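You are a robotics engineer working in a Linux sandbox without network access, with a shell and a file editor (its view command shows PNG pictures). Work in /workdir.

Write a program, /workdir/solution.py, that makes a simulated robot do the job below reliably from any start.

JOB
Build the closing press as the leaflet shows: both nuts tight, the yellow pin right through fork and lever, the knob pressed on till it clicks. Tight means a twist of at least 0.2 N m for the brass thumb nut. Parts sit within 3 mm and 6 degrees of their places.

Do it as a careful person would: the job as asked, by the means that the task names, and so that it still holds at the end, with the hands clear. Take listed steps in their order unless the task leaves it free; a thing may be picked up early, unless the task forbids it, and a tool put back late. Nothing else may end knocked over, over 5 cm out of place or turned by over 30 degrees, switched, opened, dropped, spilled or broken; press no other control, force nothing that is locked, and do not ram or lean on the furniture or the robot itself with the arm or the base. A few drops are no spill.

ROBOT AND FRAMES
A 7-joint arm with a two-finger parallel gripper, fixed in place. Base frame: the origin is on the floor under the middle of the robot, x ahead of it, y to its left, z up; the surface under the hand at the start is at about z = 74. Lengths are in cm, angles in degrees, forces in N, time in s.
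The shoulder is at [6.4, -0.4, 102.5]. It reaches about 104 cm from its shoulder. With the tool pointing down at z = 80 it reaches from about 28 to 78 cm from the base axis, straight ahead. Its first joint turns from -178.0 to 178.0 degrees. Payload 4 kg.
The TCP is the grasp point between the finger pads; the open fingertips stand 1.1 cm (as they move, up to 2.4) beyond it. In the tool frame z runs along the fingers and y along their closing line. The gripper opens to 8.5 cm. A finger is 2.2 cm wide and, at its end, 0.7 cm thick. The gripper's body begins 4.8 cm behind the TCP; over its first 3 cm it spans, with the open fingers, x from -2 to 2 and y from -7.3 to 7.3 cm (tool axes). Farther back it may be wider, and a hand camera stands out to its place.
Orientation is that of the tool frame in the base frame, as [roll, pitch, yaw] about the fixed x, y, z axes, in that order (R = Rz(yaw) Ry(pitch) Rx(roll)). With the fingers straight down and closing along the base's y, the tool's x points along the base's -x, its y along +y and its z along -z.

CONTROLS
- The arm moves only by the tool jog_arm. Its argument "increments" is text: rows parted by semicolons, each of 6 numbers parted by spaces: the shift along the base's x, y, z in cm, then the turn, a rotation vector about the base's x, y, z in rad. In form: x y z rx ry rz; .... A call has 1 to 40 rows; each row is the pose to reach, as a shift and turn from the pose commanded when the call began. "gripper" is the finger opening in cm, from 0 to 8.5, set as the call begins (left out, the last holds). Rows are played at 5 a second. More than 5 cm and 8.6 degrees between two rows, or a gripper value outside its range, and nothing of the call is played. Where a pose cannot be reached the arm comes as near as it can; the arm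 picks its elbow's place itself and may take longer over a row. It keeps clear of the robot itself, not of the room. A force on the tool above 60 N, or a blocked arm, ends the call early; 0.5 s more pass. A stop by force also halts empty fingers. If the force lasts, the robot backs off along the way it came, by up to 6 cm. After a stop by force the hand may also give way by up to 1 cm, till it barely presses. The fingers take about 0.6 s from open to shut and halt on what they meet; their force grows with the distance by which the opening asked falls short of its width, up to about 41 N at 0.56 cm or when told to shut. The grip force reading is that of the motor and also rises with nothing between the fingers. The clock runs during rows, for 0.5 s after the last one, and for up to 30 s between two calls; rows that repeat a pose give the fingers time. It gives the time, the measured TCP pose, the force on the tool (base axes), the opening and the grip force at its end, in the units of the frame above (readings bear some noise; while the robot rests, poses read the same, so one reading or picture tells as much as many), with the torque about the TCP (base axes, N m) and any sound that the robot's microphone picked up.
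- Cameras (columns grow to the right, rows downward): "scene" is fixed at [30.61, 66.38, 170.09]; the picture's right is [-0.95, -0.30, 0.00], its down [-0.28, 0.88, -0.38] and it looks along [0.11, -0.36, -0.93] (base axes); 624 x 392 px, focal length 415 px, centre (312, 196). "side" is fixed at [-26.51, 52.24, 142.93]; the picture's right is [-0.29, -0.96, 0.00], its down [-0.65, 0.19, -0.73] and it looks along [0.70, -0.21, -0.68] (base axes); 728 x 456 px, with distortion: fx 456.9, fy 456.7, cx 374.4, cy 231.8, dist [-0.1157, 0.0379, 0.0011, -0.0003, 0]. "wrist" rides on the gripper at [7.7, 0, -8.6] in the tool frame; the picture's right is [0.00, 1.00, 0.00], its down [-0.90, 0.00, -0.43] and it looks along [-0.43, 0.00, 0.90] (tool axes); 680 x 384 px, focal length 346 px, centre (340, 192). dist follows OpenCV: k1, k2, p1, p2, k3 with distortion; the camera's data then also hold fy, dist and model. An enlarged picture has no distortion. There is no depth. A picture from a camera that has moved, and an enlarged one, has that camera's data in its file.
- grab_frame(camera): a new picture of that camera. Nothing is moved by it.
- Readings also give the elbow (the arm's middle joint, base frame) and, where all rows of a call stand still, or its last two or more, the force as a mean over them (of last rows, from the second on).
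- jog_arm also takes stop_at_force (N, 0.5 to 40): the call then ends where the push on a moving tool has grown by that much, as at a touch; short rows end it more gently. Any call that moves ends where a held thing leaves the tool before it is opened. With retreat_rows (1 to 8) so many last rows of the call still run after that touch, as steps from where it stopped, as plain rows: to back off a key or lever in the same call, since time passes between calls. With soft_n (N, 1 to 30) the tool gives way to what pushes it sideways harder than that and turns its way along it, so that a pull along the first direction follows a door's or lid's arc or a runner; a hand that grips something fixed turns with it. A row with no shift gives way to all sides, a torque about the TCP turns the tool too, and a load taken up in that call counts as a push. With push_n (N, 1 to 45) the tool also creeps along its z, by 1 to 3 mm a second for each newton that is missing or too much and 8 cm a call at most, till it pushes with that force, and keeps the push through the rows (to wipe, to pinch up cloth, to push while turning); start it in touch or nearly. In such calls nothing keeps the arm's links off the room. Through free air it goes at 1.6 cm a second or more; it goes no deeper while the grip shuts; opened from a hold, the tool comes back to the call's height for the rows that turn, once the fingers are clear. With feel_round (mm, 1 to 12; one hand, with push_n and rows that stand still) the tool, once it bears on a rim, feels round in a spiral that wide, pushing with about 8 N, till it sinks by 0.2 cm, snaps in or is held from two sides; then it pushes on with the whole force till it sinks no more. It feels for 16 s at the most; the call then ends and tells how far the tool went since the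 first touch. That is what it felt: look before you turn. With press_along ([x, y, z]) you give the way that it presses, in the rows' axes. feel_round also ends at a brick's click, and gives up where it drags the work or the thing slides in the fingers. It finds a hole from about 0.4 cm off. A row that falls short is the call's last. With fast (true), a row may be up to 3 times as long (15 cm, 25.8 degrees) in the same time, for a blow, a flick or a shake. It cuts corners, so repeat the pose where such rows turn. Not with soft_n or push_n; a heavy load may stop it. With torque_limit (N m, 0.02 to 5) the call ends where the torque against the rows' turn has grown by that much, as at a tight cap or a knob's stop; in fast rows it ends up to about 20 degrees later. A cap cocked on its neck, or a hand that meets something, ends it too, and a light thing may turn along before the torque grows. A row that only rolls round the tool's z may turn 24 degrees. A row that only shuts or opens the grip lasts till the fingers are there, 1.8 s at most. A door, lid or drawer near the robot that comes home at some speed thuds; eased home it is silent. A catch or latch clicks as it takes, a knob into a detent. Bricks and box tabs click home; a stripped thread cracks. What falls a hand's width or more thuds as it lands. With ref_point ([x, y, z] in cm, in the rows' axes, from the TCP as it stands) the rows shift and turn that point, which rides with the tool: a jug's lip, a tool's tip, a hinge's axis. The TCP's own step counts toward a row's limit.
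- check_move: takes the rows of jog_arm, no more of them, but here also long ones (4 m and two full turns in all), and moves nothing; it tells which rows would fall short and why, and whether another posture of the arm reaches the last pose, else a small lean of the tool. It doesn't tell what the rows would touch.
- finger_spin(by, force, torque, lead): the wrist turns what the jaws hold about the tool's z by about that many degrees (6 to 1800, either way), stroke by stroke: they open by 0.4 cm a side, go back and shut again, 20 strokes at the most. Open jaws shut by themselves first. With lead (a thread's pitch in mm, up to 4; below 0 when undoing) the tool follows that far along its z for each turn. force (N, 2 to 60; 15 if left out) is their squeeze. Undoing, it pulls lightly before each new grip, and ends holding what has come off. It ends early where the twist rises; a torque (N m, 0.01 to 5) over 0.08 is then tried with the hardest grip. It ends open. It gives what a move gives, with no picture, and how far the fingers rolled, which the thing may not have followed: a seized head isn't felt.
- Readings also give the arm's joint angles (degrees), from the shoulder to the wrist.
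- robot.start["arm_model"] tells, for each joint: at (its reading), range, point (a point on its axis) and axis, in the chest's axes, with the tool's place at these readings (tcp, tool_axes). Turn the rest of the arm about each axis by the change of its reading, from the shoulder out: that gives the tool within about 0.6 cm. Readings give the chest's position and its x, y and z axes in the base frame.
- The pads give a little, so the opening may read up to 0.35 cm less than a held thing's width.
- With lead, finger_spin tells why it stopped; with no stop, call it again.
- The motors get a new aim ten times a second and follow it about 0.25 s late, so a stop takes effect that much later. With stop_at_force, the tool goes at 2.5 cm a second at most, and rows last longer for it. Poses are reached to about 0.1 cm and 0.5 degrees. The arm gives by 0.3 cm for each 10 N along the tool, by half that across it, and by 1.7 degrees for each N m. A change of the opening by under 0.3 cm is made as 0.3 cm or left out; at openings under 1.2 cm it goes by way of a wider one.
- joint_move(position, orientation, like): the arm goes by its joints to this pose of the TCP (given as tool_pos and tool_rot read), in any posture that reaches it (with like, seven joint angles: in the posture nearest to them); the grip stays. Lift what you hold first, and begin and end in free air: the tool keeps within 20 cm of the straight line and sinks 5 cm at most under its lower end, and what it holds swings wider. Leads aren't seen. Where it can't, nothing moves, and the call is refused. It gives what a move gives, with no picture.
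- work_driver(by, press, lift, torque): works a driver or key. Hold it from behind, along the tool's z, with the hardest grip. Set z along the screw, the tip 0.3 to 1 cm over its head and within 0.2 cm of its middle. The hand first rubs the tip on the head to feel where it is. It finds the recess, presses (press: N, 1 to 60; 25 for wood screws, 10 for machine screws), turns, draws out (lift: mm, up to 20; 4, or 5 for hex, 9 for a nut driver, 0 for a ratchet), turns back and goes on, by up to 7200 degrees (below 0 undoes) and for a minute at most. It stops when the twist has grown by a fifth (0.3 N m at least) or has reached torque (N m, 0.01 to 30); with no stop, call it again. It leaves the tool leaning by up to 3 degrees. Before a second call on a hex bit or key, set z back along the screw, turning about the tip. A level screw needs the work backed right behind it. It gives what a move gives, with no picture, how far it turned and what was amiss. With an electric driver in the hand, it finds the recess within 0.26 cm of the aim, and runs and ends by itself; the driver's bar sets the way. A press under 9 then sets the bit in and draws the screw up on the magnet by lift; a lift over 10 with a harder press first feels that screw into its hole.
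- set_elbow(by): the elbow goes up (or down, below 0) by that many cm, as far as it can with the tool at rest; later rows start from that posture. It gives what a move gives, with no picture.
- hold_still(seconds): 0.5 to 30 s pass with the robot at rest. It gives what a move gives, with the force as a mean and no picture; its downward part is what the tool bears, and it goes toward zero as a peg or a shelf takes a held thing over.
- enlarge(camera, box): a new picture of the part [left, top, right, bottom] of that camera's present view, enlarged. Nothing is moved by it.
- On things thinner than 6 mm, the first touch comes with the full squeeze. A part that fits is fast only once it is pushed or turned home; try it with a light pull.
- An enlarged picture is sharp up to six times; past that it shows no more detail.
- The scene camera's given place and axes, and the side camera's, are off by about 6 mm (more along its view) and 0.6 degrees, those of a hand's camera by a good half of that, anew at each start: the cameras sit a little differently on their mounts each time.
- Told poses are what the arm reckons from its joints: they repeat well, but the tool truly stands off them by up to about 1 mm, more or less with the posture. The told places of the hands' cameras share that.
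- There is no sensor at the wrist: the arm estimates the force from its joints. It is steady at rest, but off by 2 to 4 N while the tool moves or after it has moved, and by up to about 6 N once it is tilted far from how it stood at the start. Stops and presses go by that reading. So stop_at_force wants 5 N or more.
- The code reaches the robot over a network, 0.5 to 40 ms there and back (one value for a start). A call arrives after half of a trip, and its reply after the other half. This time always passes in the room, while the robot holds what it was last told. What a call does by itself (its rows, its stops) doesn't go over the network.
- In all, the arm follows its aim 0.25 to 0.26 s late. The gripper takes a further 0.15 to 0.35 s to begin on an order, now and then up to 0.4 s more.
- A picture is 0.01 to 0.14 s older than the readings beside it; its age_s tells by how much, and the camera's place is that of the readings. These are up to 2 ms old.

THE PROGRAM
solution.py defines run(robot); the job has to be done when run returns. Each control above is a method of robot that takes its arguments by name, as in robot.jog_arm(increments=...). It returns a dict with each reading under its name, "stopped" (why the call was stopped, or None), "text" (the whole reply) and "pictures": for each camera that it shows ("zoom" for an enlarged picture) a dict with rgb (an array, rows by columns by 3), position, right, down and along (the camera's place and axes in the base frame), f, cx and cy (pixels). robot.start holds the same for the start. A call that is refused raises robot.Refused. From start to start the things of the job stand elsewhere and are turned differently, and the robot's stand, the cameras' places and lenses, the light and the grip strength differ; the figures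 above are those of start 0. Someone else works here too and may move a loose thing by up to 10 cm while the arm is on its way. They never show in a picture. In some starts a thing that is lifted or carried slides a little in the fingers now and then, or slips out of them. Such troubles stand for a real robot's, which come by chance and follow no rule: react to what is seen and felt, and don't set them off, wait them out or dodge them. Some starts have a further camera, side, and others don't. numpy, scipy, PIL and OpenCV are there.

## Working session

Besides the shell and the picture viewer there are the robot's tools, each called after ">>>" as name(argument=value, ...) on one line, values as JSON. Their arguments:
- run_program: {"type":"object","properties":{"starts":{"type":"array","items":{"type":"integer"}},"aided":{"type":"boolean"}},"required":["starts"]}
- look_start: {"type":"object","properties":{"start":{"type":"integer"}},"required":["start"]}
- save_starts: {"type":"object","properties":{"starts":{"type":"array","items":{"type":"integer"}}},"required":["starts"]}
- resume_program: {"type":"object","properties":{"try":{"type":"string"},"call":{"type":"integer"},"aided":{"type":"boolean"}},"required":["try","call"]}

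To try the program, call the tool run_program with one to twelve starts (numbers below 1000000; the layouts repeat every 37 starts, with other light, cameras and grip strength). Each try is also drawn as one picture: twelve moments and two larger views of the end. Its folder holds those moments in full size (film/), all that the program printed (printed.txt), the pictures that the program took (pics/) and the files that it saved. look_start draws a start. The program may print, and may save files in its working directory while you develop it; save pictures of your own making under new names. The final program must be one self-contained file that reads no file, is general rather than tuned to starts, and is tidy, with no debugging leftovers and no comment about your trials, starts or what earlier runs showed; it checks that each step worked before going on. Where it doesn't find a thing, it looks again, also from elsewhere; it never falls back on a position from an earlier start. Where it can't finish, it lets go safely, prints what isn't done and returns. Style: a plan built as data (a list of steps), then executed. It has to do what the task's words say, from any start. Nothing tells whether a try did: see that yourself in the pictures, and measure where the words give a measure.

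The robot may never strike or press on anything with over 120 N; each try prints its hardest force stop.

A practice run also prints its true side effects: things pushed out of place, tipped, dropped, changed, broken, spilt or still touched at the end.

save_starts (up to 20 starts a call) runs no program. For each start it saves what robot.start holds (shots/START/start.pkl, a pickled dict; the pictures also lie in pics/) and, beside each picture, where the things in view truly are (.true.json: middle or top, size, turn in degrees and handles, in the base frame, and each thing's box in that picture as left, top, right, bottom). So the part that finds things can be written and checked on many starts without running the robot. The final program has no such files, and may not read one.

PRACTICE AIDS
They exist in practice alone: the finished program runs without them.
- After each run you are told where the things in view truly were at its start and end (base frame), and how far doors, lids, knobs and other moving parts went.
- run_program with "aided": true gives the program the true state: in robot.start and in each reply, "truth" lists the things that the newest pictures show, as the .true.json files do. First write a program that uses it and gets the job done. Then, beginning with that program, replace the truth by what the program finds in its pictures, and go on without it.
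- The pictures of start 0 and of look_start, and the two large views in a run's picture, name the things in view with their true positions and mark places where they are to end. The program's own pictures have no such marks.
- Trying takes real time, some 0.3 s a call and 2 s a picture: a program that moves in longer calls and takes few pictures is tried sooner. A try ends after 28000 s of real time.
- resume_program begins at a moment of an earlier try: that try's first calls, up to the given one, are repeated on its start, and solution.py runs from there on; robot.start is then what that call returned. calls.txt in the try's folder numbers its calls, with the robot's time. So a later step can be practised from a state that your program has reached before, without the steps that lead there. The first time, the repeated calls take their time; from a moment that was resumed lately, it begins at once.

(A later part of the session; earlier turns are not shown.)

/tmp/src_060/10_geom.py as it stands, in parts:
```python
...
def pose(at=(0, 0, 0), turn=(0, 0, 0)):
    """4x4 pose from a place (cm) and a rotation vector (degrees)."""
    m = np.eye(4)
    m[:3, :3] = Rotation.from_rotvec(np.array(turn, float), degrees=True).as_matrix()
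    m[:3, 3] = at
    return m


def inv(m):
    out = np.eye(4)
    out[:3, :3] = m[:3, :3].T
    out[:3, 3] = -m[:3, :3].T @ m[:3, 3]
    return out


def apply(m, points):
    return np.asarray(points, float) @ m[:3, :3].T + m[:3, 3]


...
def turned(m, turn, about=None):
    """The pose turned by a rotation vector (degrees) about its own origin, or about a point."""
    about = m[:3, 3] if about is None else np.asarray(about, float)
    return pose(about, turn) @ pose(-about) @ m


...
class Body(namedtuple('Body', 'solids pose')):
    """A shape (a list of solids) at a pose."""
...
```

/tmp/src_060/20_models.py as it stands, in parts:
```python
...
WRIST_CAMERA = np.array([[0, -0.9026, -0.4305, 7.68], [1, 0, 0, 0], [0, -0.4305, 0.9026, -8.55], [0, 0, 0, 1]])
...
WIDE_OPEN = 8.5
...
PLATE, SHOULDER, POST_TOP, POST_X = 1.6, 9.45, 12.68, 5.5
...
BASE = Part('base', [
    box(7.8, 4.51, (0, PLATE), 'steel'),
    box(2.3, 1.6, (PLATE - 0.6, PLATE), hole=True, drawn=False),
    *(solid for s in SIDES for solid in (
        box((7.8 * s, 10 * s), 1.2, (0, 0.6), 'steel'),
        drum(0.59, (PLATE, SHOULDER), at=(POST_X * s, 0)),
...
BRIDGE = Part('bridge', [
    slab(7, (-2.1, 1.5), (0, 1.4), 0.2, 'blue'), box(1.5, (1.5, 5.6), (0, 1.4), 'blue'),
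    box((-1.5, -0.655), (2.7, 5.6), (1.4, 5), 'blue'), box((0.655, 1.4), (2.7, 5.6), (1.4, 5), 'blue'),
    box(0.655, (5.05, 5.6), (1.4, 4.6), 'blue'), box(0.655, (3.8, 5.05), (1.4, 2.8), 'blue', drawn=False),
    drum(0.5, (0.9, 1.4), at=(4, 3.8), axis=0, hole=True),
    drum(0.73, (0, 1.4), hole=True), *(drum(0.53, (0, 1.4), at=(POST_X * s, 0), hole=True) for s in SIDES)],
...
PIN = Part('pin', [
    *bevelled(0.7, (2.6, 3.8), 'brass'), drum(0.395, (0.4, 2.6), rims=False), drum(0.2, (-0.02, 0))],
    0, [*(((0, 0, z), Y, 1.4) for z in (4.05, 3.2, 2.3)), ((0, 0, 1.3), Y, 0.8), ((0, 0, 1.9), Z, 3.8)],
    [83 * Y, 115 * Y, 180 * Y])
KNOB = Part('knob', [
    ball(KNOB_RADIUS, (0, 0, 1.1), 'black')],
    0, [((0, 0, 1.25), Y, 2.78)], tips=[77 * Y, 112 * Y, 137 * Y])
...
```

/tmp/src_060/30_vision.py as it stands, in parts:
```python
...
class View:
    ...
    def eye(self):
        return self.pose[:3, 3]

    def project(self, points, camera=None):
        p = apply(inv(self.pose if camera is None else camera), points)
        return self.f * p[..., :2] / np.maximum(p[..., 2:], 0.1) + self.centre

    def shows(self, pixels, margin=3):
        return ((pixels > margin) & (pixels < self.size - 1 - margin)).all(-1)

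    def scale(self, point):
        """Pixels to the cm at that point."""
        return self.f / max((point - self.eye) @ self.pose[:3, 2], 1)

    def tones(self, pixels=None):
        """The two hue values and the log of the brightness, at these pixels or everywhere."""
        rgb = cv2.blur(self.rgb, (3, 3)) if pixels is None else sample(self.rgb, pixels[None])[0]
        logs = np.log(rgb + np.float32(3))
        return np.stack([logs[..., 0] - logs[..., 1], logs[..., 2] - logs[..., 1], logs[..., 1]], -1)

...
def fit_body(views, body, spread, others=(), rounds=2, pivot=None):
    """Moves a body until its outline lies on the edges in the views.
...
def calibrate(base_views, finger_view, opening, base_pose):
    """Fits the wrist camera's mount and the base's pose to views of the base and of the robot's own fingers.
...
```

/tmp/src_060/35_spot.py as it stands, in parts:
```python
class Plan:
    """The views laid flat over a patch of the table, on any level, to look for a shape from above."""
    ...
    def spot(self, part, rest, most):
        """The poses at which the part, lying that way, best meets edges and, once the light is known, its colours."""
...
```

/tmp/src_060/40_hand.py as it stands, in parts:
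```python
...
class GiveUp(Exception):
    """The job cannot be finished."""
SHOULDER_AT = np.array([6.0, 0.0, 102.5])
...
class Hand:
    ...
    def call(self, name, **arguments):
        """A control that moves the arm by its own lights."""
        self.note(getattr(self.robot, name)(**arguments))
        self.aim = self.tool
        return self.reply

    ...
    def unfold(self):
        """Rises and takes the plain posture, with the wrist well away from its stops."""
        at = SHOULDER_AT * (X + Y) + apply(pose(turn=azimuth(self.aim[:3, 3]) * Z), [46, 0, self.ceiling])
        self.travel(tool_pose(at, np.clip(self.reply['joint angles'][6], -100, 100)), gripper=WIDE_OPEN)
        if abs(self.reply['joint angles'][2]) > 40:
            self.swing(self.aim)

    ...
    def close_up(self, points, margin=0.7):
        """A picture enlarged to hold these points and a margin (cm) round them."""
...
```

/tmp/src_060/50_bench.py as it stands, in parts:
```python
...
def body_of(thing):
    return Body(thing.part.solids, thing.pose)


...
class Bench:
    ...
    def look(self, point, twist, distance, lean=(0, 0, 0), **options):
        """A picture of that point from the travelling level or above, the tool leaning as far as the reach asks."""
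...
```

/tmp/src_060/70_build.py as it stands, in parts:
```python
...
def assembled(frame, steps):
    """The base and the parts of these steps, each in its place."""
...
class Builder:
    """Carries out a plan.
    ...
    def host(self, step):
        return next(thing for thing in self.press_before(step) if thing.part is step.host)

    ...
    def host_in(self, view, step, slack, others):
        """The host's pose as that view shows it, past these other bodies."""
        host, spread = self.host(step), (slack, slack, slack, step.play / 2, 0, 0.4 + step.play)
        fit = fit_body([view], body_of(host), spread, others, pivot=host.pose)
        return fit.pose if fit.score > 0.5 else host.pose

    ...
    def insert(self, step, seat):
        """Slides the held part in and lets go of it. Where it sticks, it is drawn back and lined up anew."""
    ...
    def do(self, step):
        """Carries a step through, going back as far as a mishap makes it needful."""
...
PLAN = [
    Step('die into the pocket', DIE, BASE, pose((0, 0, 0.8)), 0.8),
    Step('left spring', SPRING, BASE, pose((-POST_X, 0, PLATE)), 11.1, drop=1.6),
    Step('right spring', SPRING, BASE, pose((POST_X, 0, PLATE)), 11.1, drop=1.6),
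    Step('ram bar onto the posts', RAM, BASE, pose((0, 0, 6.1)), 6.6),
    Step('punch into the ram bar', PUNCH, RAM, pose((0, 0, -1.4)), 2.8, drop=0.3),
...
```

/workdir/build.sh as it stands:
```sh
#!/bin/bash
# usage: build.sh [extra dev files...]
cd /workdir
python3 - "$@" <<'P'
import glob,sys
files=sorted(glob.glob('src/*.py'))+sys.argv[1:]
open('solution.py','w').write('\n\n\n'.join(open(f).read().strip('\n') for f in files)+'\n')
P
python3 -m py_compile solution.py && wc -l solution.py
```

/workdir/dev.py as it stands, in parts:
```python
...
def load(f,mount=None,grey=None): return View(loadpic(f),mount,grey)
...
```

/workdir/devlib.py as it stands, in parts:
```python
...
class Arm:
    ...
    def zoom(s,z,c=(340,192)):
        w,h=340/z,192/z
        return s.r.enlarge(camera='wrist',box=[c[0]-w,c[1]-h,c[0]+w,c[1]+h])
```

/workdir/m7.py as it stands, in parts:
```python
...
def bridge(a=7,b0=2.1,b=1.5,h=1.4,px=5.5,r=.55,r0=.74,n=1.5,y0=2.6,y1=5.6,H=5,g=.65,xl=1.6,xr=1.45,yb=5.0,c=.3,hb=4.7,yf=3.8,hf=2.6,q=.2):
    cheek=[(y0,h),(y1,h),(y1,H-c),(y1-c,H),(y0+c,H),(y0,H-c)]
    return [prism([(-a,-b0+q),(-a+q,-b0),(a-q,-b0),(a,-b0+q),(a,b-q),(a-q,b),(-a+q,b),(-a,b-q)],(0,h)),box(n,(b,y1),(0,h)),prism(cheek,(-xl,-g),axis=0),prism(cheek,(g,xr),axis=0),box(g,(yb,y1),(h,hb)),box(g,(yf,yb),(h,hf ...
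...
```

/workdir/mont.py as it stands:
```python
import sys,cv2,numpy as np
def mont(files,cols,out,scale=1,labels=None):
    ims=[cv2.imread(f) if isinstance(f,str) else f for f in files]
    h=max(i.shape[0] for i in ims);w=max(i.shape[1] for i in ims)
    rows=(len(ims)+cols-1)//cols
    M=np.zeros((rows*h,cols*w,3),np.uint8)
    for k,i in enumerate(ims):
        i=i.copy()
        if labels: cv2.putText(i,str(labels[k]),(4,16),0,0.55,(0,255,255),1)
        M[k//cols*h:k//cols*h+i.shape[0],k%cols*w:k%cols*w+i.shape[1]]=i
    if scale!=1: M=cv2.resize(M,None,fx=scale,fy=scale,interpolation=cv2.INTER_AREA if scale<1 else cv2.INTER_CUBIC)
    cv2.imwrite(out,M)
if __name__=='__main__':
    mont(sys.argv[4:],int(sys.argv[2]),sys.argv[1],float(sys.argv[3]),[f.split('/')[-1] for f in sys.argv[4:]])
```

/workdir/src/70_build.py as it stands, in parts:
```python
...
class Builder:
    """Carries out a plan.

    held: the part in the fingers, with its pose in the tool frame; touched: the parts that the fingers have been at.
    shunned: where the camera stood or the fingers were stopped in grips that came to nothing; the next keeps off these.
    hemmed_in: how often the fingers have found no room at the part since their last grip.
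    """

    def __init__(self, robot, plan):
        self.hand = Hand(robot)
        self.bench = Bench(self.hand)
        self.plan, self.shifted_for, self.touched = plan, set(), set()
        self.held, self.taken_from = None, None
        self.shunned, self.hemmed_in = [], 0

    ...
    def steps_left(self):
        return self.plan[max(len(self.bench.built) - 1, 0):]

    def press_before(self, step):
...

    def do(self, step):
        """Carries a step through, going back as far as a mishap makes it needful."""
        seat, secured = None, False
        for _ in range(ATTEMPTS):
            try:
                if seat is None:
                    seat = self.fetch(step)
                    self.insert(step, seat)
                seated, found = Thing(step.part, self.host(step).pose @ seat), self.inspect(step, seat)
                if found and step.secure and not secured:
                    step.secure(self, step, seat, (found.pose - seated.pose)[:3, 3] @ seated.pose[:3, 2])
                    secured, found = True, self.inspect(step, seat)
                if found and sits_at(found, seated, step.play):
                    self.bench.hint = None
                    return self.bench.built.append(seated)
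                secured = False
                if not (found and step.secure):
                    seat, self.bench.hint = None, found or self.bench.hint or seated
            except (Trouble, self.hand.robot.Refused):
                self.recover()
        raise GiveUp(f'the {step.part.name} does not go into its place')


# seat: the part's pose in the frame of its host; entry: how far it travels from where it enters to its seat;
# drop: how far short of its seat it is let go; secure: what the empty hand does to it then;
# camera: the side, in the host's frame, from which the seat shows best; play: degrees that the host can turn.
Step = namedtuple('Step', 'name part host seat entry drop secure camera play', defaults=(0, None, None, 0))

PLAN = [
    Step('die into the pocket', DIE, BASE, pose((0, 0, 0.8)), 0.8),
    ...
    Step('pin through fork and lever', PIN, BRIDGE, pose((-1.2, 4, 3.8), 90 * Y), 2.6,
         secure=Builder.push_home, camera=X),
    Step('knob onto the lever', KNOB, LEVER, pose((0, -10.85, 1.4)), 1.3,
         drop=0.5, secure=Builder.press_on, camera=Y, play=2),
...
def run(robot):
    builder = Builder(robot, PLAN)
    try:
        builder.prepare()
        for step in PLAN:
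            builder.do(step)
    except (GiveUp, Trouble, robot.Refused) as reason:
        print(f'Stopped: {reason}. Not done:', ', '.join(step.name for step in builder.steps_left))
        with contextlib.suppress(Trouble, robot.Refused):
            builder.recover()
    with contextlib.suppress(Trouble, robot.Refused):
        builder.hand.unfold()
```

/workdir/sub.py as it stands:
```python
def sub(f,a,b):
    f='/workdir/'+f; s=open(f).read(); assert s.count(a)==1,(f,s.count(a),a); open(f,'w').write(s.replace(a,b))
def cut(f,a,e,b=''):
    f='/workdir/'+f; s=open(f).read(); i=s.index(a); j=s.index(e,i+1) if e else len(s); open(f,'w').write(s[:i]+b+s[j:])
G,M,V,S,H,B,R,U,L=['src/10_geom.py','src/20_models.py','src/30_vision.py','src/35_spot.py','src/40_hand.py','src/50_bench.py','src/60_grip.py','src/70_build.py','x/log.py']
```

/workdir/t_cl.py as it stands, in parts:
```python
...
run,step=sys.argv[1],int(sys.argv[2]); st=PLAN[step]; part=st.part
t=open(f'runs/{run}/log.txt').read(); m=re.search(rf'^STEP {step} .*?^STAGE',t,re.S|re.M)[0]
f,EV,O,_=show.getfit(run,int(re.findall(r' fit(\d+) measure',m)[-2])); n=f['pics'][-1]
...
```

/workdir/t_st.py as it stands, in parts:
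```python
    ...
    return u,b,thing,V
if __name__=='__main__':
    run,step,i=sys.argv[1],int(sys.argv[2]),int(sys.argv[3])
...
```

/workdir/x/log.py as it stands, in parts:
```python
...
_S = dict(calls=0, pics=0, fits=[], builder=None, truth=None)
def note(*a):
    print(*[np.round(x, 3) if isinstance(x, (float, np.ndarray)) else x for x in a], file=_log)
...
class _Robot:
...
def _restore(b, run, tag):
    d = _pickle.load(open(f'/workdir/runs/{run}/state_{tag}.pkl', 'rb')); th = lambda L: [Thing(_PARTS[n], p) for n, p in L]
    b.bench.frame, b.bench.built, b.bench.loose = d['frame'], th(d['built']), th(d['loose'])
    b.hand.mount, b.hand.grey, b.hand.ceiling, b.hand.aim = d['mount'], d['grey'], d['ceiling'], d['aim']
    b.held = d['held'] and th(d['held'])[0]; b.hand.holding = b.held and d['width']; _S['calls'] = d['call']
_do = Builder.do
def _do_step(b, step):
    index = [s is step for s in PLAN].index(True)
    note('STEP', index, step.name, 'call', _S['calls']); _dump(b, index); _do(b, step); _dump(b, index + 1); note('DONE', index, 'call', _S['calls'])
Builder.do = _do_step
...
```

View /workdir/v/a.png

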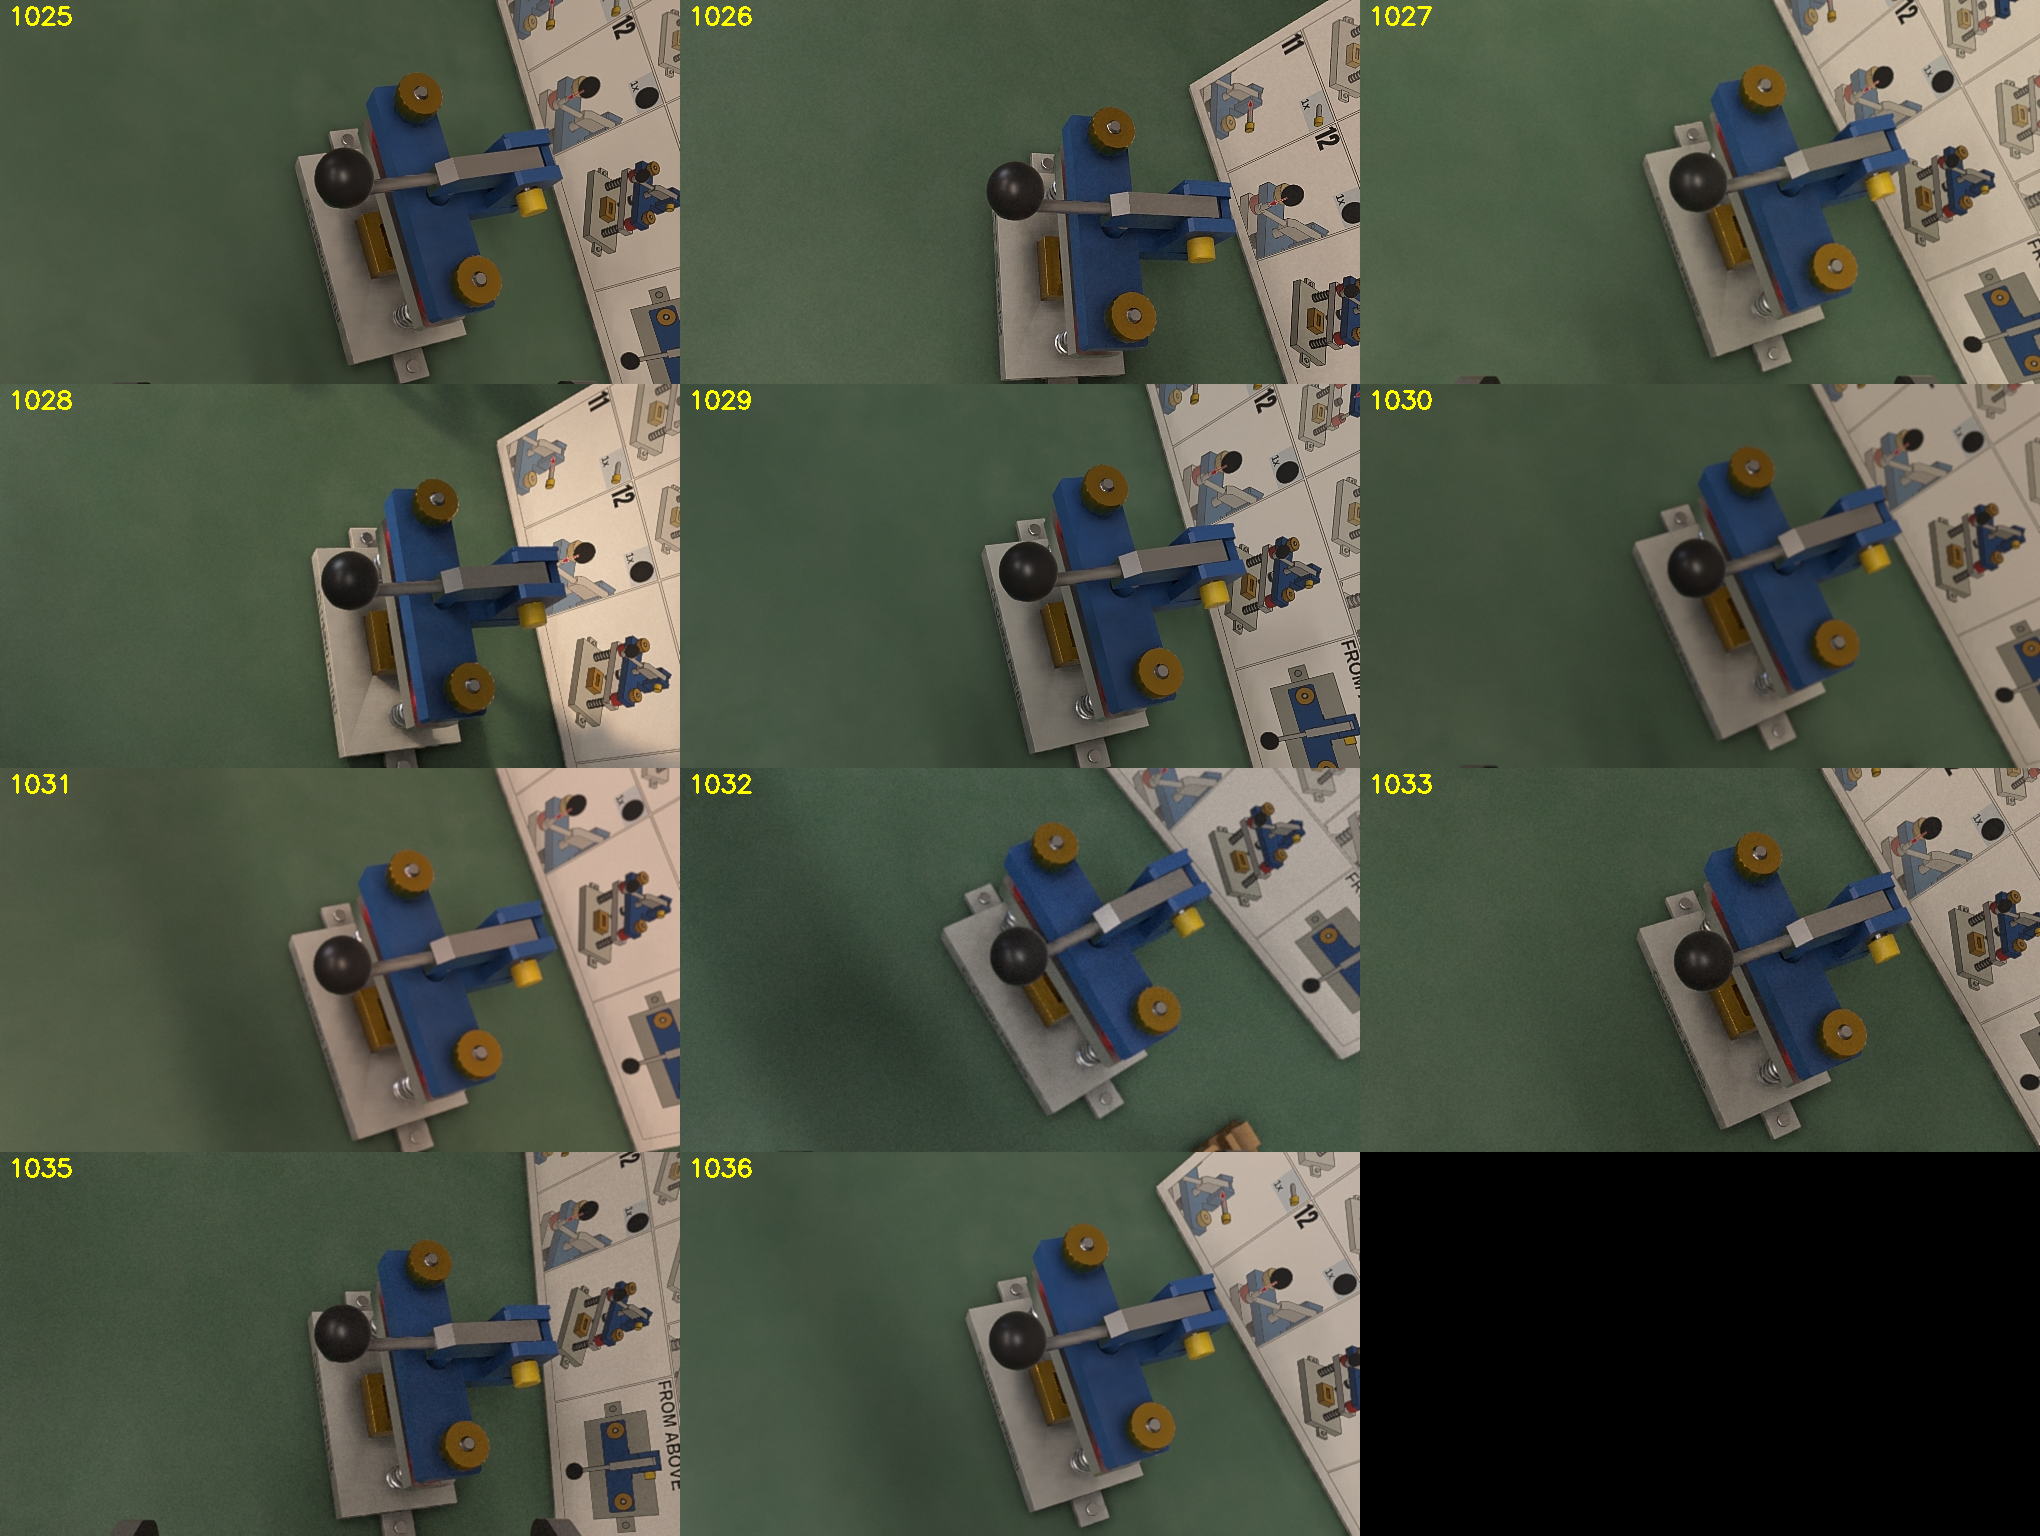

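```bash
cd /workdir && cat > t_pin.py <<'P'
"""pin offset along its axis in the last pictures of clean or logged runs"""
from dev import *
from multiprocessing import Pool
def one(d):
    fs=sorted(glob.glob(f'{d}/pics/*zoom.png'),key=lambda s:int(os.path.basename(s).split('_')[0]))
    if os.path.exists(d+'/state_14.pkl'):
        s=pickle.load(open(d+'/state_14.pkl','rb')); mount,frame=s['mount'],s['frame']
    elif os.path.exists(d+'/log.txt') or os.path.getsize(d+'/printed.txt'): return None
    else:
        v=load(fs[1]); ray=v.pose[:3,2]; c=v.eye+ray*(74-v.eye[2])/ray[2]
        g=Plan([v],pose(c),(14,14),0.25).spot(BASE,pose(),1)[0][0]
        if g[:2,1]@(g[:3,3]-SHOULDER_AT)[:2]<0: g=turned(g,180*Z)
        g=fit_body([v],Body(BASE.solids,g),(1.2,1.2,0.6,0,0,4)).pose
        V=[load(f) for f in fs[1:8]]; V[-1].told=WRIST_CAMERA.astype(float)
        mount,frame,sc=calibrate(V[:6],V[-1],8.51,g)
        if min(sc)<0.5: return d,'cal?'
    T=assembled(frame,PLAN); bridge=[t for t in T if t.part is BRIDGE][0]; pin=[t for t in T if t.part is PIN][0]
    others=[body_of(t) for t in T if t.part not in (BRIDGE,KNOB)]; out=[]
    for f in fs[-22:]:
        v=load(f,mount); p=v.project(apply(pin.pose,3.2*Z))
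        if not v.shows(p,30) or v.scale(pin.pose[:3,3])>30 or np.linalg.norm(v.eye-pin.pose[:3,3])>36: continue
        b=fit_body([v],body_of(bridge),(0.2,0.2,0.2,0,0,0.5),others,pivot=bridge.pose)
        at=b.pose@PLAN[12].seat
        fit=fit_body([v],Body(PIN.solids,at),(0.03,0.03,0.3,0,0,0),[Body(BRIDGE.solids,b.pose),body_of(T[12])],pivot=at)
        if fit.score>0.7 and b.score>0.6: out.append((fs.index(f)-len(fs),round(float((inv(at)@fit.pose)[2,3]),2)))
    return d[5:],out
if __name__=='__main__':
    D=[d for a in sys.argv[1:] for d in sorted(glob.glob(f'runs/{a}*'))]
    for r in Pool(4).imap(one,D):
        if r: print(*r)
P
nproc; python3 t_pin.py 060 040 039 047
```

```text
2
060_start1025 [(-17, 0.0), (-16, 0.02), (-14, -0.03), (-13, -0.0), (-5, 0.14), (-2, 0.08), (-1, 0.15)]
060_start1026 [(-17, -0.04), (-16, 0.01), (-14, -0.04), (-13, 0.0), (-5, 0.02), (-2, -0.02), (-1, 0.06)]
060_start1027 [(-21, -0.01), (-20, 0.01), (-5, -0.01), (-2, -0.04), (-1, 0.07)]
060_start1028 [(-17, 0.02), (-16, 0.12), (-14, -0.03), (-13, -0.0), (-5, 0.03), (-2, -0.01), (-1, 0.06)]
060_start1029 [(-17, 0.06), (-16, 0.14), (-14, -0.05), (-13, 0.0), (-5, 0.04), (-2, -0.0), (-1, 0.06)]
060_start1030 [(-17, 0.02), (-16, 0.05), (-14, 0.02), (-13, 0.0), (-5, 0.02), (-4, 0.0), (-2, 0.06), (-1, 0.09)]
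060_start1031 [(-17, 0.0), (-16, 0.07), (-14, -0.02), (-13, 0.01), (-5, 0.04), (-2, 0.03), (-1, 0.09)]
060_start1032 [(-17, 0.01), (-16, 0.03), (-14, -0.02), (-13, 0.01), (-5, 0.05), (-4, 0.07), (-2, 0.06), (-1, 0.14)]
060_start1033 [(-17, -0.03), (-16, 0.04), (-14, -0.04), (-13, 0.0), (-5, 0.13), (-4, 0.15), (-2, 0.14), (-1, 0.23)]
060_start1035 [(-17, 0.01), (-16, 0.07), (-14, -0.02), (-13, 0.0), (-5, 0.08), (-2, 0.02), (-1, 0.09)]
060_start1036 [(-17, -0.0), (-16, 0.04), (-14, -0.02), (-13, -0.0), (-5, 0.03), (-2, 0.01), (-1, 0.06)]
040_start1013 [(-17, 0.07), (-16, 0.15), (-14, -0.05), (-13, -0.0), (-5, 0.02), (-2, 0.01), (-1, 0.07)]
040_start1015 [(-17, -0.02), (-16, 0.0), (-14, -0.04), (-13, -0.0), (-5, 0.02), (-2, 0.03), (-1, 0.11)]
040_start1016 [(-17, 0.02), (-16, 0.07), (-14, 0.0), (-13, -0.0), (-5, 0.1), (-2, 0.03), (-1, 0.07)]
040_start1017 [(-17, 0.01), (-16, 0.04), (-14, -0.02), (-13, 0.0), (-5, 0.05), (-2, 0.0), (-1, 0.07)]
040_start1018 [(-17, 0.04), (-16, 0.09), (-14, -0.01), (-13, -0.0), (-5, 0.04), (-2, -0.03), (-1, 0.07)]
040_start1019 [(-17, -0.0), (-16, 0.04), (-14, -0.0), (-13, 0.0), (-5, 0.07), (-2, -0.04), (-1, 0.08)]
040_start1020 [(-17, 0.03), (-16, 0.07), (-14, 0.0), (-13, -0.0), (-5, 0.05), (-2, -0.04), (-1, 0.04)]
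runs/040_start1021 cal?
040_start1022 [(-17, 0.02), (-16, 0.09), (-14, -0.03), (-13, -0.0), (-5, 0.1), (-2, 0.04), (-1, 0.12)]
040_start1023 [(-17, 0.02), (-16, 0.05), (-14, -0.05), (-13, 0.0), (-5, -0.0), (-2, -0.02), (-1, 0.09)]
runs/040_start1024 cal?
039_start37 [(-17, 0.0), (-16, 0.04), (-14, -0.02), (-13, -0.0), (-5, 0.1), (-2, 0.09), (-1, 0.15)]
039_start41 [(-17, 0.01), (-16, 0.04), (-14, -0.02), (-13, -0.0), (-5, 0.02), (-2, -0.03), (-1, 0.05)]
039_start49 [(-17, 0.0), (-16, 0.03), (-14, -0.02), (-13, -0.0), (-5, -0.01), (-4, 0.0), (-2, -0.01), (-1, 0.07)]
039_start59 [(-17, -0.0), (-16, 0.06), (-14, -0.04), (-13, -0.0), (-5, 0.02), (-4, 0.05), (-2, 0.01), (-1, 0.09)]
039_start62 [(-17, 0.04), (-16, 0.11), (-14, -0.03), (-13, -0.0), (-5, 0.02), (-2, -0.01), (-1, 0.11)]
039_start63 [(-17, -0.02), (-16, 0.01), (-14, -0.03), (-13, 0.0), (-5, 0.11), (-2, 0.04), (-1, 0.15)]
039_start64 [(-17, -0.04), (-16, 0.01), (-14, -0.05), (-13, 0.0), (-5, 0.05), (-2, -0.01), (-1, 0.07)]
039_start65 [(-17, 0.01), (-16, 0.05), (-14, -0.01), (-13, 0.0), (-5, -0.03), (-4, 0.08), (-2, -0.03), (-1, 0.11)]
039_start66 [(-17, 0.01), (-16, 0.04), (-14, -0.04), (-13, 0.0), (-5, 0.04), (-2, -0.01), (-1, 0.09)]
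039_start71 [(-17, 0.01), (-16, 0.01), (-14, -0.01), (-13, 0.0), (-5, 0.08), (-4, 0.1), (-2, 0.07), (-1, 0.16)]
039_start72 [(-17, 0.02), (-16, 0.09), (-14, 0.0), (-13, 0.0), (-5, 0.07), (-2, -0.03), (-1, 0.06)]
047_start103 [(-17, 0.01), (-16, 0.07), (-14, -0.02), (-13, 0.01), (-5, 0.06), (-2, 0.02), (-1, 0.11)]
047_start105 [(-17, 0.0), (-16, 0.05), (-14, -0.02), (-13, -0.0), (-5, -0.0), (-4, 0.07), (-2, 0.03), (-1, 0.08)]
047_start112 [(-21, 0.01), (-20, 0.01), (-5, 0.1), (-2, 0.09), (-1, 0.14)]
047_start113 [(-17, -0.0), (-16, 0.04), (-14, -0.02), (-13, 0.01), (-5, 0.05), (-2, -0.02), (-1, 0.06)]
047_start114 [(-17, 0.01), (-16, 0.04), (-14, -0.02), (-13, -0.0), (-5, 0.04), (-2, -0.02), (-1, 0.07)]
047_start115 [(-21, 0.01), (-20, 0.06), (-18, -0.04), (-17, 0.0), (-5, 0.02), (-2, -0.02), (-1, 0.08)]
047_start116 [(-22, -0.01), (-21, 0.04), (-19, -0.05), (-18, -0.01), (-5, 0.05), (-2, -0.0), (-1, 0.09)]
047_start117 [(-17, 0.01), (-16, 0.06), (-14, -0.02), (-13, 0.01), (-5, 0.06), (-2, -0.08), (-1, 0.05)]
047_start119 [(-17, 0.01), (-16, 0.05), (-14, -0.01), (-13, 0.01), (-5, 0.08), (-2, 0.02), (-1, 0.14)]
047_start120 [(-17, -0.01), (-16, 0.04), (-14, -0.05), (-13, 0.0), (-5, 0.03), (-2, 0.03), (-1, 0.09)]
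047_start121 [(-17, 0.0), (-16, 0.05), (-14, -0.03), (-13, -0.0), (-5, 0.06), (-2, 0.04), (-1, 0.16)]/workdir/src/30_vision.py:284: RuntimeWarning: Mean of empty slice.
  scores = [e.met(t, 1.6).mean() for e, t in zip(edges, travel(x))]
numpy/_core/_methods.py:144: RuntimeWarning: invalid value encountered in scalar divide
  ret = ret.dtype.type(ret / rcount)
/workdir/src/30_vision.py:284: RuntimeWarning: Mean of empty slice.
  scores = [e.met(t, 1.6).mean() for e, t in zip(edges, travel(x))]
numpy/_core/_methods.py:144: RuntimeWarning: invalid value encountered in scalar divide
  ret = ret.dtype.type(ret / rcount)
/workdir/src/30_vision.py:284: RuntimeWarning: Mean of empty slice.
  scores = [e.met(t, 1.6).mean() for e, t in zip(edges, travel(x))]
numpy/_core/_methods.py:144: RuntimeWarning: invalid value encountered in scalar divide
  ret = ret.dtype.type(ret / rcount)
```

```bash
cd /workdir && ls runs/047_start112/pics | tail -8; ls runs/047_start112; awk '/^STEP 13/,/^DONE 13/' runs/039_start37/log.txt | cut -c1-200
```

```text
568_zoom.json
568_zoom.png
570_zoom.json
570_zoom.png
576_zoom.json
576_zoom.png
579_zoom.json
579_zoom.png
calls.txt
film
film.png
fits.pkl
log.txt
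pics
printed.txt
solution.py
state_0.pkl
state_1.pkl
state_10.pkl
state_11.pkl
state_12.pkl
state_13.pkl
state_14.pkl
state_2.pkl
state_3.pkl
state_4.pkl
state_5.pkl
state_6.pkl
state_7.pkl
state_8.pkl
state_9.pkl
STEP 13 knob onto the lever call 645
 fit234 measure knob score 0.85 n141 d[ 0.04  0.15 -0.11] r[0. 0. 0.] truth-fit [-0.06 -0.13  0.02] tilt 0 yaw -114.0
 fit235 measure knob score 0.86 n141 d[ 0.03  0.13 -0.2 ] r[0. 0. 0.] truth-fit [-0.06 -0.11  0.11] tilt 0 yaw -114.0
 grip fetch knob cost 17 pick [-49.  -0.   0.] place [-6. -0.  0.] r 36.297 18850 cpu 0.112
 fit236 hover knob score 0.96 n198 d[-0.1  -0.03 -0.  ] r[0. 0. 0.] truth-fit [ 0.04 -0.1   0.02] tilt 0 yaw -114.0
 fit237 hover knob score 0.99 n198 d[-0.12 -0.03 -0.03] r[0. 0. 0.] truth-fit [ 0.06 -0.1   0.05] tilt 0 yaw -114.0
  #654 t1599  hover<pinch<take  p[29.54, 27.5, 80.6] F[1.1, 0.2, 0.2] w3.74 q3=2 q7=-48  
  #655 t1602  pinch<take<fetch {'stop_at_force': 7} p[29.61, 27.51, 76.86] F[1.5, 1.2, 1.3] w3.74 q3=1 q7=-47  
  #656 t1603  grip<pinch<take<fetch {'gripper': 0.0} p[29.61, 27.5, 76.85] F[1.4, 1.1, 1.1] w2.74 q3=1 q7=-47  
  #657 t1604  take<fetch<do  p[29.59, 27.48, 78.31] F[1.2, -0.3, -0.7] w2.74 q3=1 q7=-47  
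 fit238 check_hold knob score 0.92 n215 d[-0.04 -0.04 -0.01] r[-0.  0.  0.] inhand err [0.05 0.12 0.09] at [0.01 0.08 1.61] tilt 0
 fit239 check_hold knob score 0.92 n216 d[-0.02 -0.04 -0.03] r[-0.  0.  0.] inhand err [0.03 0.12 0.11] at [0.01 0.08 1.61] tilt 0
 fit240 check_hold knob score 0.92 n214 d[ 0.01 -0.01  0.01] r[ 0.  0. -0.] inhand err [-0.01  0.07  0.04] at [-0.04  0.02  1.56] tilt 0
 fit241 check_hold knob score 0.92 n214 d[ 0.02 -0.02 -0.01] r[ 0.  0. -0.] inhand err [-0.02  0.08  0.05] at [-0.04  0.02  1.56] tilt 0
 fit242 host_in lever score 0.95 n285 d[-0.08  0.01 -0.  ] r[ 0.2 -0.   0.9] truth-fit [ 0.03 -0.09 -0.08] tilt 0 yaw -44.0
  #662 t1609  line_up<insert<do  p[34.53, 35.1, 92.69] F[2.2, 0.3, 1.0] w2.74 q3=-5 q7=-8  
  #663 t1610  line_up<insert<do {'stop_at_force': 7} p[34.55, 35.12, 92.17] F[1.6, -0.1, 1.0] w2.74 q3=-5 q7=-8  
  #664 t1613  advance<work_in {'stop_at_force': 7} p[34.56, 35.16, 90.95] F[2.0, 0.4, 0.2] w2.74 q3=-5 q7=-8  
left 0.359
  #665 t1615  grip<let_go<insert<do {'gripper': 3.74} p[34.56, 35.16, 90.95] F[1.9, 0.4, 0.2] w3.82 q3=-5 q7=-8  
  #666 t1616  let_go<insert<do  p[34.52, 35.13, 93.43] F[1.7, 0.0, -0.3] w3.82 q3=-5 q7=-8  
 fit243 host_in lever score 0.97 n166 d[-0.16 -0.03  0.03] r[ 0.3 -0.   0.7] truth-fit [ 0.14 -0.23 -0.1 ] tilt 1 yaw -44.0
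 fit244 host_in lever score 0.92 n221 d[ 0.08 -0.08 -0.01] r[ 0.5 -0.   1.1] truth-fit [-0.02  0.01 -0.05] tilt 1 yaw -44.0
 fit245 inspect knob score 0.83 n120 d[-0.03  0.03  0.08] r[0. 0. 0.] truth-fit [ 0.05 -0.22 -0.08] tilt 1 yaw -67.0
 fit246 host_in lever score 0.86 n320 d[-0.06 -0.02  0.08] r[ 0.3 -0.   0.9] truth-fit [ 0.04 -0.15 -0.16] tilt 1 yaw -44.0
  #673 t1630  come_to<press_on<do  p[34.43, 35.06, 95.1] F[1.6, 0.8, 0.6] w0.0 q3=-7 q7=82  
  #674 t1636  advance<press_on {'stop_at_force': 22} p[34.45, 35.09, 92.46] F[0.8, -1.1, 4.7] w0.0 q3=-6 q7=83 stopped in row 28: touch {'heard': 'snap'}
left -0.278
  #675 t1638  advance<press_on {'stop_at_force': 40} p[34.44, 35.03, 93.87] F[1.3, 0.6, 0.5] w0.0 q3=-6 q7=83  
left 1.132
 fit247 host_in lever score 0.93 n189 d[-0.13 -0.05 -0.05] r[ 0.1 -0.   0.3] truth-fit [ 0.15 -0.13 -0.03] tilt 1 yaw -44.0
 fit248 host_in lever score 0.96 n175 d[ 0.04 -0.09 -0.  ] r[ 0.4 -0.   0.9] truth-fit [ 0.03  0.06 -0.07] tilt 1 yaw -44.0
 fit249 inspect knob score 0.88 n119 d[0.02 0.04 0.05] r[0. 0. 0.] truth-fit [ 0.07 -0.08 -0.26] tilt 1 yaw -67.0
verdict True [ 0.02 -0.04  0.06] 0.0
DONE 13 call 680
```

```bash
cd /workdir && python3 - <<'P'
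from sub import *
sub(U, """    held: the part in the fingers, with its pose in the tool frame; touched: the parts that the fingers have been at.
""", """    fitted: the part that each finished step has put in its place; touched: the parts that the fingers have been at.
    held: the part in the fingers, with its pose in the tool frame.
""")
sub(U, """        self.plan, self.shifted_for, self.touched = plan, set(), set()
""", """        self.plan, self.fitted = plan, {}
        self.shifted_for, self.touched = set(), set()
""")
sub(U, """        return self.plan[max(len(self.bench.built) - 1, 0):]
""", """        return [step for step in self.plan if step.name not in self.fitted]
""")
sub(U, """    def do(self, step):
        \"\"\"Carries a step through, going back as far as a mishap makes it needful.\"\"\"
        seat, secured = None, False
""", """    def do(self, step, seat=None):
        \"\"\"Carries a step through, going back as far as a mishap makes it needful. With a seat, the part is in it.\"\"\"
        secured = False
""")
sub(U, """                    self.bench.hint = None
                    return self.bench.built.append(seated)
""", """                    self.bench.hint, self.fitted[step.name] = None, seated
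                    return self.bench.built.append(seated)
""")
sub(U, """        raise GiveUp(f'the {step.part.name} does not go into its place')

""", """        raise GiveUp(f'the {step.part.name} does not go into its place')

    def go_over(self, step):
        \"\"\"Secures and checks the part of a finished step once more.\"\"\"
        seated = self.fitted.pop(step.name)
        self.bench.built = [thing for thing in self.bench.built if thing is not seated]
        self.do(step, inv(self.host(step).pose) @ seated.pose)

""")
sub(U, """# camera: the side, in the host's frame, from which the seat shows best; play: degrees that the host can turn.
Step = namedtuple('Step', 'name part host seat entry drop secure camera play', defaults=(0, None, None, 0))
""", """# camera: the side, in the host's frame, from which the seat shows best; play: degrees that the host can turn;
# again: whether it is secured once more at the end, because later steps can work it loose.
Step = namedtuple('Step', 'name part host seat entry drop secure camera play again', defaults=(0, None, None, 0, False))
""")
sub(U, """         secure=Builder.push_home, camera=X),
""", """         secure=Builder.push_home, camera=X, again=True),
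""")
sub(U, """            builder.do(step)
    except (GiveUp""", """            builder.do(step)
        for step in PLAN:
            if step.again:
                builder.go_over(step)
    except (GiveUp""")
sub(L, """    b.held = d['held'] and""", """    b.fitted = {s.name: t for s, t in zip(PLAN, b.bench.built[1:])}
    b.held = d['held'] and""")
sub(L, """def _do_step(b, step):
    index = [s is step for s in PLAN].index(True)
""", """def _do_step(b, step, seat=None):
    if seat is not None: note('AGAIN', step.name, 'call', _S['calls']); _do(b, step, seat); return note('AGAIN done', _S['calls'])
    index = [s is step for s in PLAN].index(True)
""")
P
awk 'length>120' src/*
cat > /tmp/mk.py <<'P'
import sys; sys.path.insert(0,'/workdir')
from dev import *
d='runs/060_start1033'
fs=sorted(glob.glob(f'{d}/pics/*zoom.png'),key=lambda s:int(os.path.basename(s).split('_')[0]))
V=[load(f) for f in fs[1:8]]; V[-1].told=WRIST_CAMERA.astype(float)
mount,frame,sc=calibrate(V[:6],V[-1],8.51,pose((51,0.5,74),-90*Z)); print(sc,frame)
plate=apply(frame,[(x,y,PLATE) for x in (-3,0,3) for y in (-3,3)])
grey=np.median([v.tones(v.project(plate)) for v in V[:6]],axis=(0,1))
pickle.dump(dict(call=579,frame=frame,built=[(t.part.name,t.pose) for t in assembled(frame,PLAN)],loose=[],mount=mount,grey=grey,ceiling=frame[2,3]+23,aim=pose(),held=None,width=None),open(d+'/state_14.pkl','wb'))
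P
python3 /tmp/mk.py
cat > x/res3.py <<'P'
def run(robot):
    key = '060_start1033' if robot.start['time_s'] < 1500 else '039_start37'
    b = Builder(_Robot(robot), PLAN); _restore(b, key, 14); b.hand.aim = b.hand.tool
    step = PLAN[12]; at = b.host(step).pose @ step.seat
    def shot(tag):
        b.bench.look(apply(at, 2.6 * Z), 0, 20, -12 * Y, gripper=WIDE_OPEN)
        v = b.hand.close_up(apply(at, [[0, 0, 0], [0, 0, 3.8]]), 0.5); cv2.imwrite(f'pin_{tag}.png', v.rgb[:, :, ::-1])
        h = b.host_in(v, step, 0.2, [body_of(t) for t in b.bench.built if t.part is not BRIDGE]); s = h @ step.seat
        f = fit_body([v], Body(PIN.solids, s), (0.05, 0.05, 0.3, 0, 0, 0), [Body(BRIDGE.solids, h), body_of(b.bench.built[12])], pivot=s)
        print(tag, 'out by', round((inv(s) @ f.pose)[2, 3], 3), 'score', round(f.score, 2))
    shot('before'); b.go_over(step); shot('after')
    for _ in range(4): b.hand.call('hold_still', seconds=30)
    shot('later'); b.hand.unfold()
P
./build.sh x/log.py x/res3.py; tail -2 runs/039_start37/calls.txt; grep -E "inspect thumb nut" runs/039_start37/log.txt | cut -c1-160
```

```text
[np.float64(0.9382303204134526), np.float64(0.9844032898893745), np.float64(0.9531712889659594), np.float64(0.8901351769337315), np.float64(0.9570509136316268), np.float64(0.9469449593411886), np.float64(0.8153118900755538)] [[ 0.001  1.     0.    50.997]
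 [-1.     0.001  0.     0.528]
 [ 0.     0.     1.    74.01 ]
 [ 0.     0.     0.     1.   ]]
2049 solution.py
680 1644.9 s enlarge
681 1647.0 s jog_arm
 fit130 inspect thumb nut score 0.92 n246 d[-0.02 -0.    0.76] r[-0.1 -0.2  0. ] truth-fit [-0.05 -0.07 -0.06] tilt 0 yaw 10.0
 fit134 inspect thumb nut score 0.89 n206 d[ 0.02  0.   -0.02] r[ 0.5 -0.6  0. ] truth-fit [-0.02 -0.04 -0.09] tilt 0 yaw -25.0
 fit146 inspect thumb nut score 0.67 n239 d[-0.24 -0.2   0.24] r[-0.4  0.7  0. ] truth-fit [-0.07 -0.41  0.45] tilt 0 yaw 7.0
 fit147 inspect thumb nut score 0.91 n247 d[ 0.01 -0.04 -0.02] r[-0.8 -0.   0. ] truth-fit [-0.01 -0.12 -0.09] tilt 0 yaw 7.0
 fit151 inspect thumb nut score 0.90 n205 d[ 0.01 -0.02  0.  ] r[-0.9  0.2  0. ] truth-fit [-0.02 -0.1  -0.1 ] tilt 0 yaw -32.0
```

>>> resume_program(try="060_start1033", call=579, aided=true)

```text
start 1033: the program ran to its end; ended at 1566 s after 30 calls; force stops 0; side effects: none; picture: runs/061_start1033/film.png
truly, at the start (base frame, cm): brass die middle [36.1, 28.0, 75.1], turned 162.0 degrees; ram bar middle [47.4, 23.5, 74.7], turned 173.0 degrees; black punch middle [45.3, -24.9, 75.9], turned 79.0 degrees; blue bridge middle [30.5, -15.8, 76.5], turned 106.0 degrees; push rod middle [39.9, -11.5, 75.9], turned -163.0 degrees; steel lever middle [29.6, 15.4, 75.4], turned 6.0 degrees; yellow pivot pin middle [57.6, -10.2, 74.6], turned 179.0 degrees; return spring middle [58.1, 12.7, 76.2], turned -14.0 degrees; red spacer middle [61.9, -1.5, 75.0], turned -153.0 degrees; return spring middle [52.0, 11.5, 76.2], turned -27.0 degrees; red spacer middle [59.5, 20.4, 75.0], turned 142.0 degrees; black ball knob middle [33.9, -4.2, 75.3], turned -72.0 degrees; brass thumb nut middle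 [39.1, 3.0, 74.7], turned 91.0 degrees; brass thumb nut middle [41.5, -4.2, 74.7], turned 165.0 degrees; grey outlet spout middle [49.5, 34.8, 78.3], turned -90.0 degrees; yellow funnel middle [56.3, 36.0, 77.8], turned -90.0 degrees
truly, at the end (base frame, cm): brass die middle [51.0, 0.5, 75.9], turned 90.0 degrees; ram bar middle [51.0, 0.5, 80.8], turned -90.0 degrees; black punch middle [51.1, 0.5, 80.6], turned 108.0 degrees; blue bridge middle [52.8, 0.5, 86.1], turned -90.0 degrees; push rod middle [51.0, 0.5, 84.4], turned -148.0 degrees; steel lever middle [49.8, 0.5, 87.7], turned -89.0 degrees; yellow pivot pin middle [55.0, -0.2, 87.4], turned -91.0 degrees; return spring middle [51.0, 6.0, 77.8], turned -4.0 degrees; red spacer middle [50.9, -5.0, 82.5], turned -152.0 degrees; return spring middle [50.9, -5.0, 77.8], turned 54.0 degrees; red spacer middle [51.0, 6.0, 82.5], turned 127.0 degrees; black ball knob middle [44.2, 0.4, 89.0], turned -57.0 degrees; brass thumb nut middle [51.0, 6.0, 85.7], turned 6.0 degrees; brass thumb nut middle [51.0, -5.0, 85.7], turned 174.0 degrees; pin rack middle [54.0, -17.5, 75.1], turned -90.0 degrees; leaflet middle [79.7, 0.6, 87.3], turned -86.0 degrees
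before out by 0.207 score 0.84
after out by 0.09 score 0.86
later out by 0.088 score 0.82
```

>>> resume_program(try="039_start37", call=681, aided=true)

```text
start 37: the program ran to its end; ended at 1800 s after 28 calls; force stops 0; side effects: none; picture: runs/062_start37/film.png
truly, at the start (base frame, cm): brass die middle [33.8, 35.0, 75.1], turned 61.0 degrees; ram bar middle [28.3, 57.6, 74.7], turned -45.0 degrees; black punch middle [47.1, 48.0, 75.9], turned 39.0 degrees; blue bridge middle [61.9, 23.3, 76.5], turned 46.0 degrees; push rod middle [44.5, 20.4, 75.9], turned 92.0 degrees; steel lever middle [10.0, 35.3, 75.4], turned -135.0 degrees; yellow pivot pin middle [44.8, 29.5, 74.6], turned 29.0 degrees; return spring middle [45.9, 42.5, 76.2], turned -8.0 degrees; red spacer middle [18.9, 41.8, 75.0], turned -44.0 degrees; return spring middle [52.6, 42.4, 76.2], turned 40.0 degrees; red spacer middle [10.0, 42.8, 75.0], turned 32.0 degrees; black ball knob middle [29.6, 27.4, 75.3], turned -114.0 degrees; brass thumb nut middle [15.8, 51.8, 74.7], turned 32.0 degrees; brass thumb nut middle [28.6, 39.2, 74.7], turned 34.0 degrees; pin rack middle [54.1, 29.4, 75.1], turned -45.0 degrees
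truly, at the end (base frame, cm): brass die middle [39.2, 40.0, 75.9], turned 135.0 degrees; ram bar middle [39.2, 40.0, 80.8], turned -45.0 degrees; black punch middle [39.3, 40.0, 80.6], turned 37.0 degrees; blue bridge middle [40.5, 41.2, 86.1], turned -45.0 degrees; push rod middle [39.2, 40.0, 84.4], turned 75.0 degrees; steel lever middle [38.4, 39.1, 87.7], turned -44.0 degrees; yellow pivot pin middle [42.6, 42.3, 87.4], turned -45.0 degrees; return spring middle [43.1, 36.0, 77.8], turned -56.0 degrees; red spacer middle [43.1, 36.0, 82.5], turned -64.0 degrees; return spring middle [35.4, 43.9, 77.8], turned 55.0 degrees; red spacer middle [35.3, 43.8, 82.5], turned -13.0 degrees; black ball knob middle [34.5, 35.1, 89.0], turned -67.0 degrees; brass thumb nut middle [43.1, 36.1, 85.7], turned -32.0 degrees; brass thumb nut middle [35.3, 43.9, 85.7], turned -25.0 degrees; pin rack middle [54.1, 29.4, 75.1], turned -45.0 degrees; leaflet middle [61.9, 58.5, 87.3], turned -35.0 degrees
before out by 0.143 score 0.87
after out by 0.09 score 0.86
later out by 0.089 score 0.85
```

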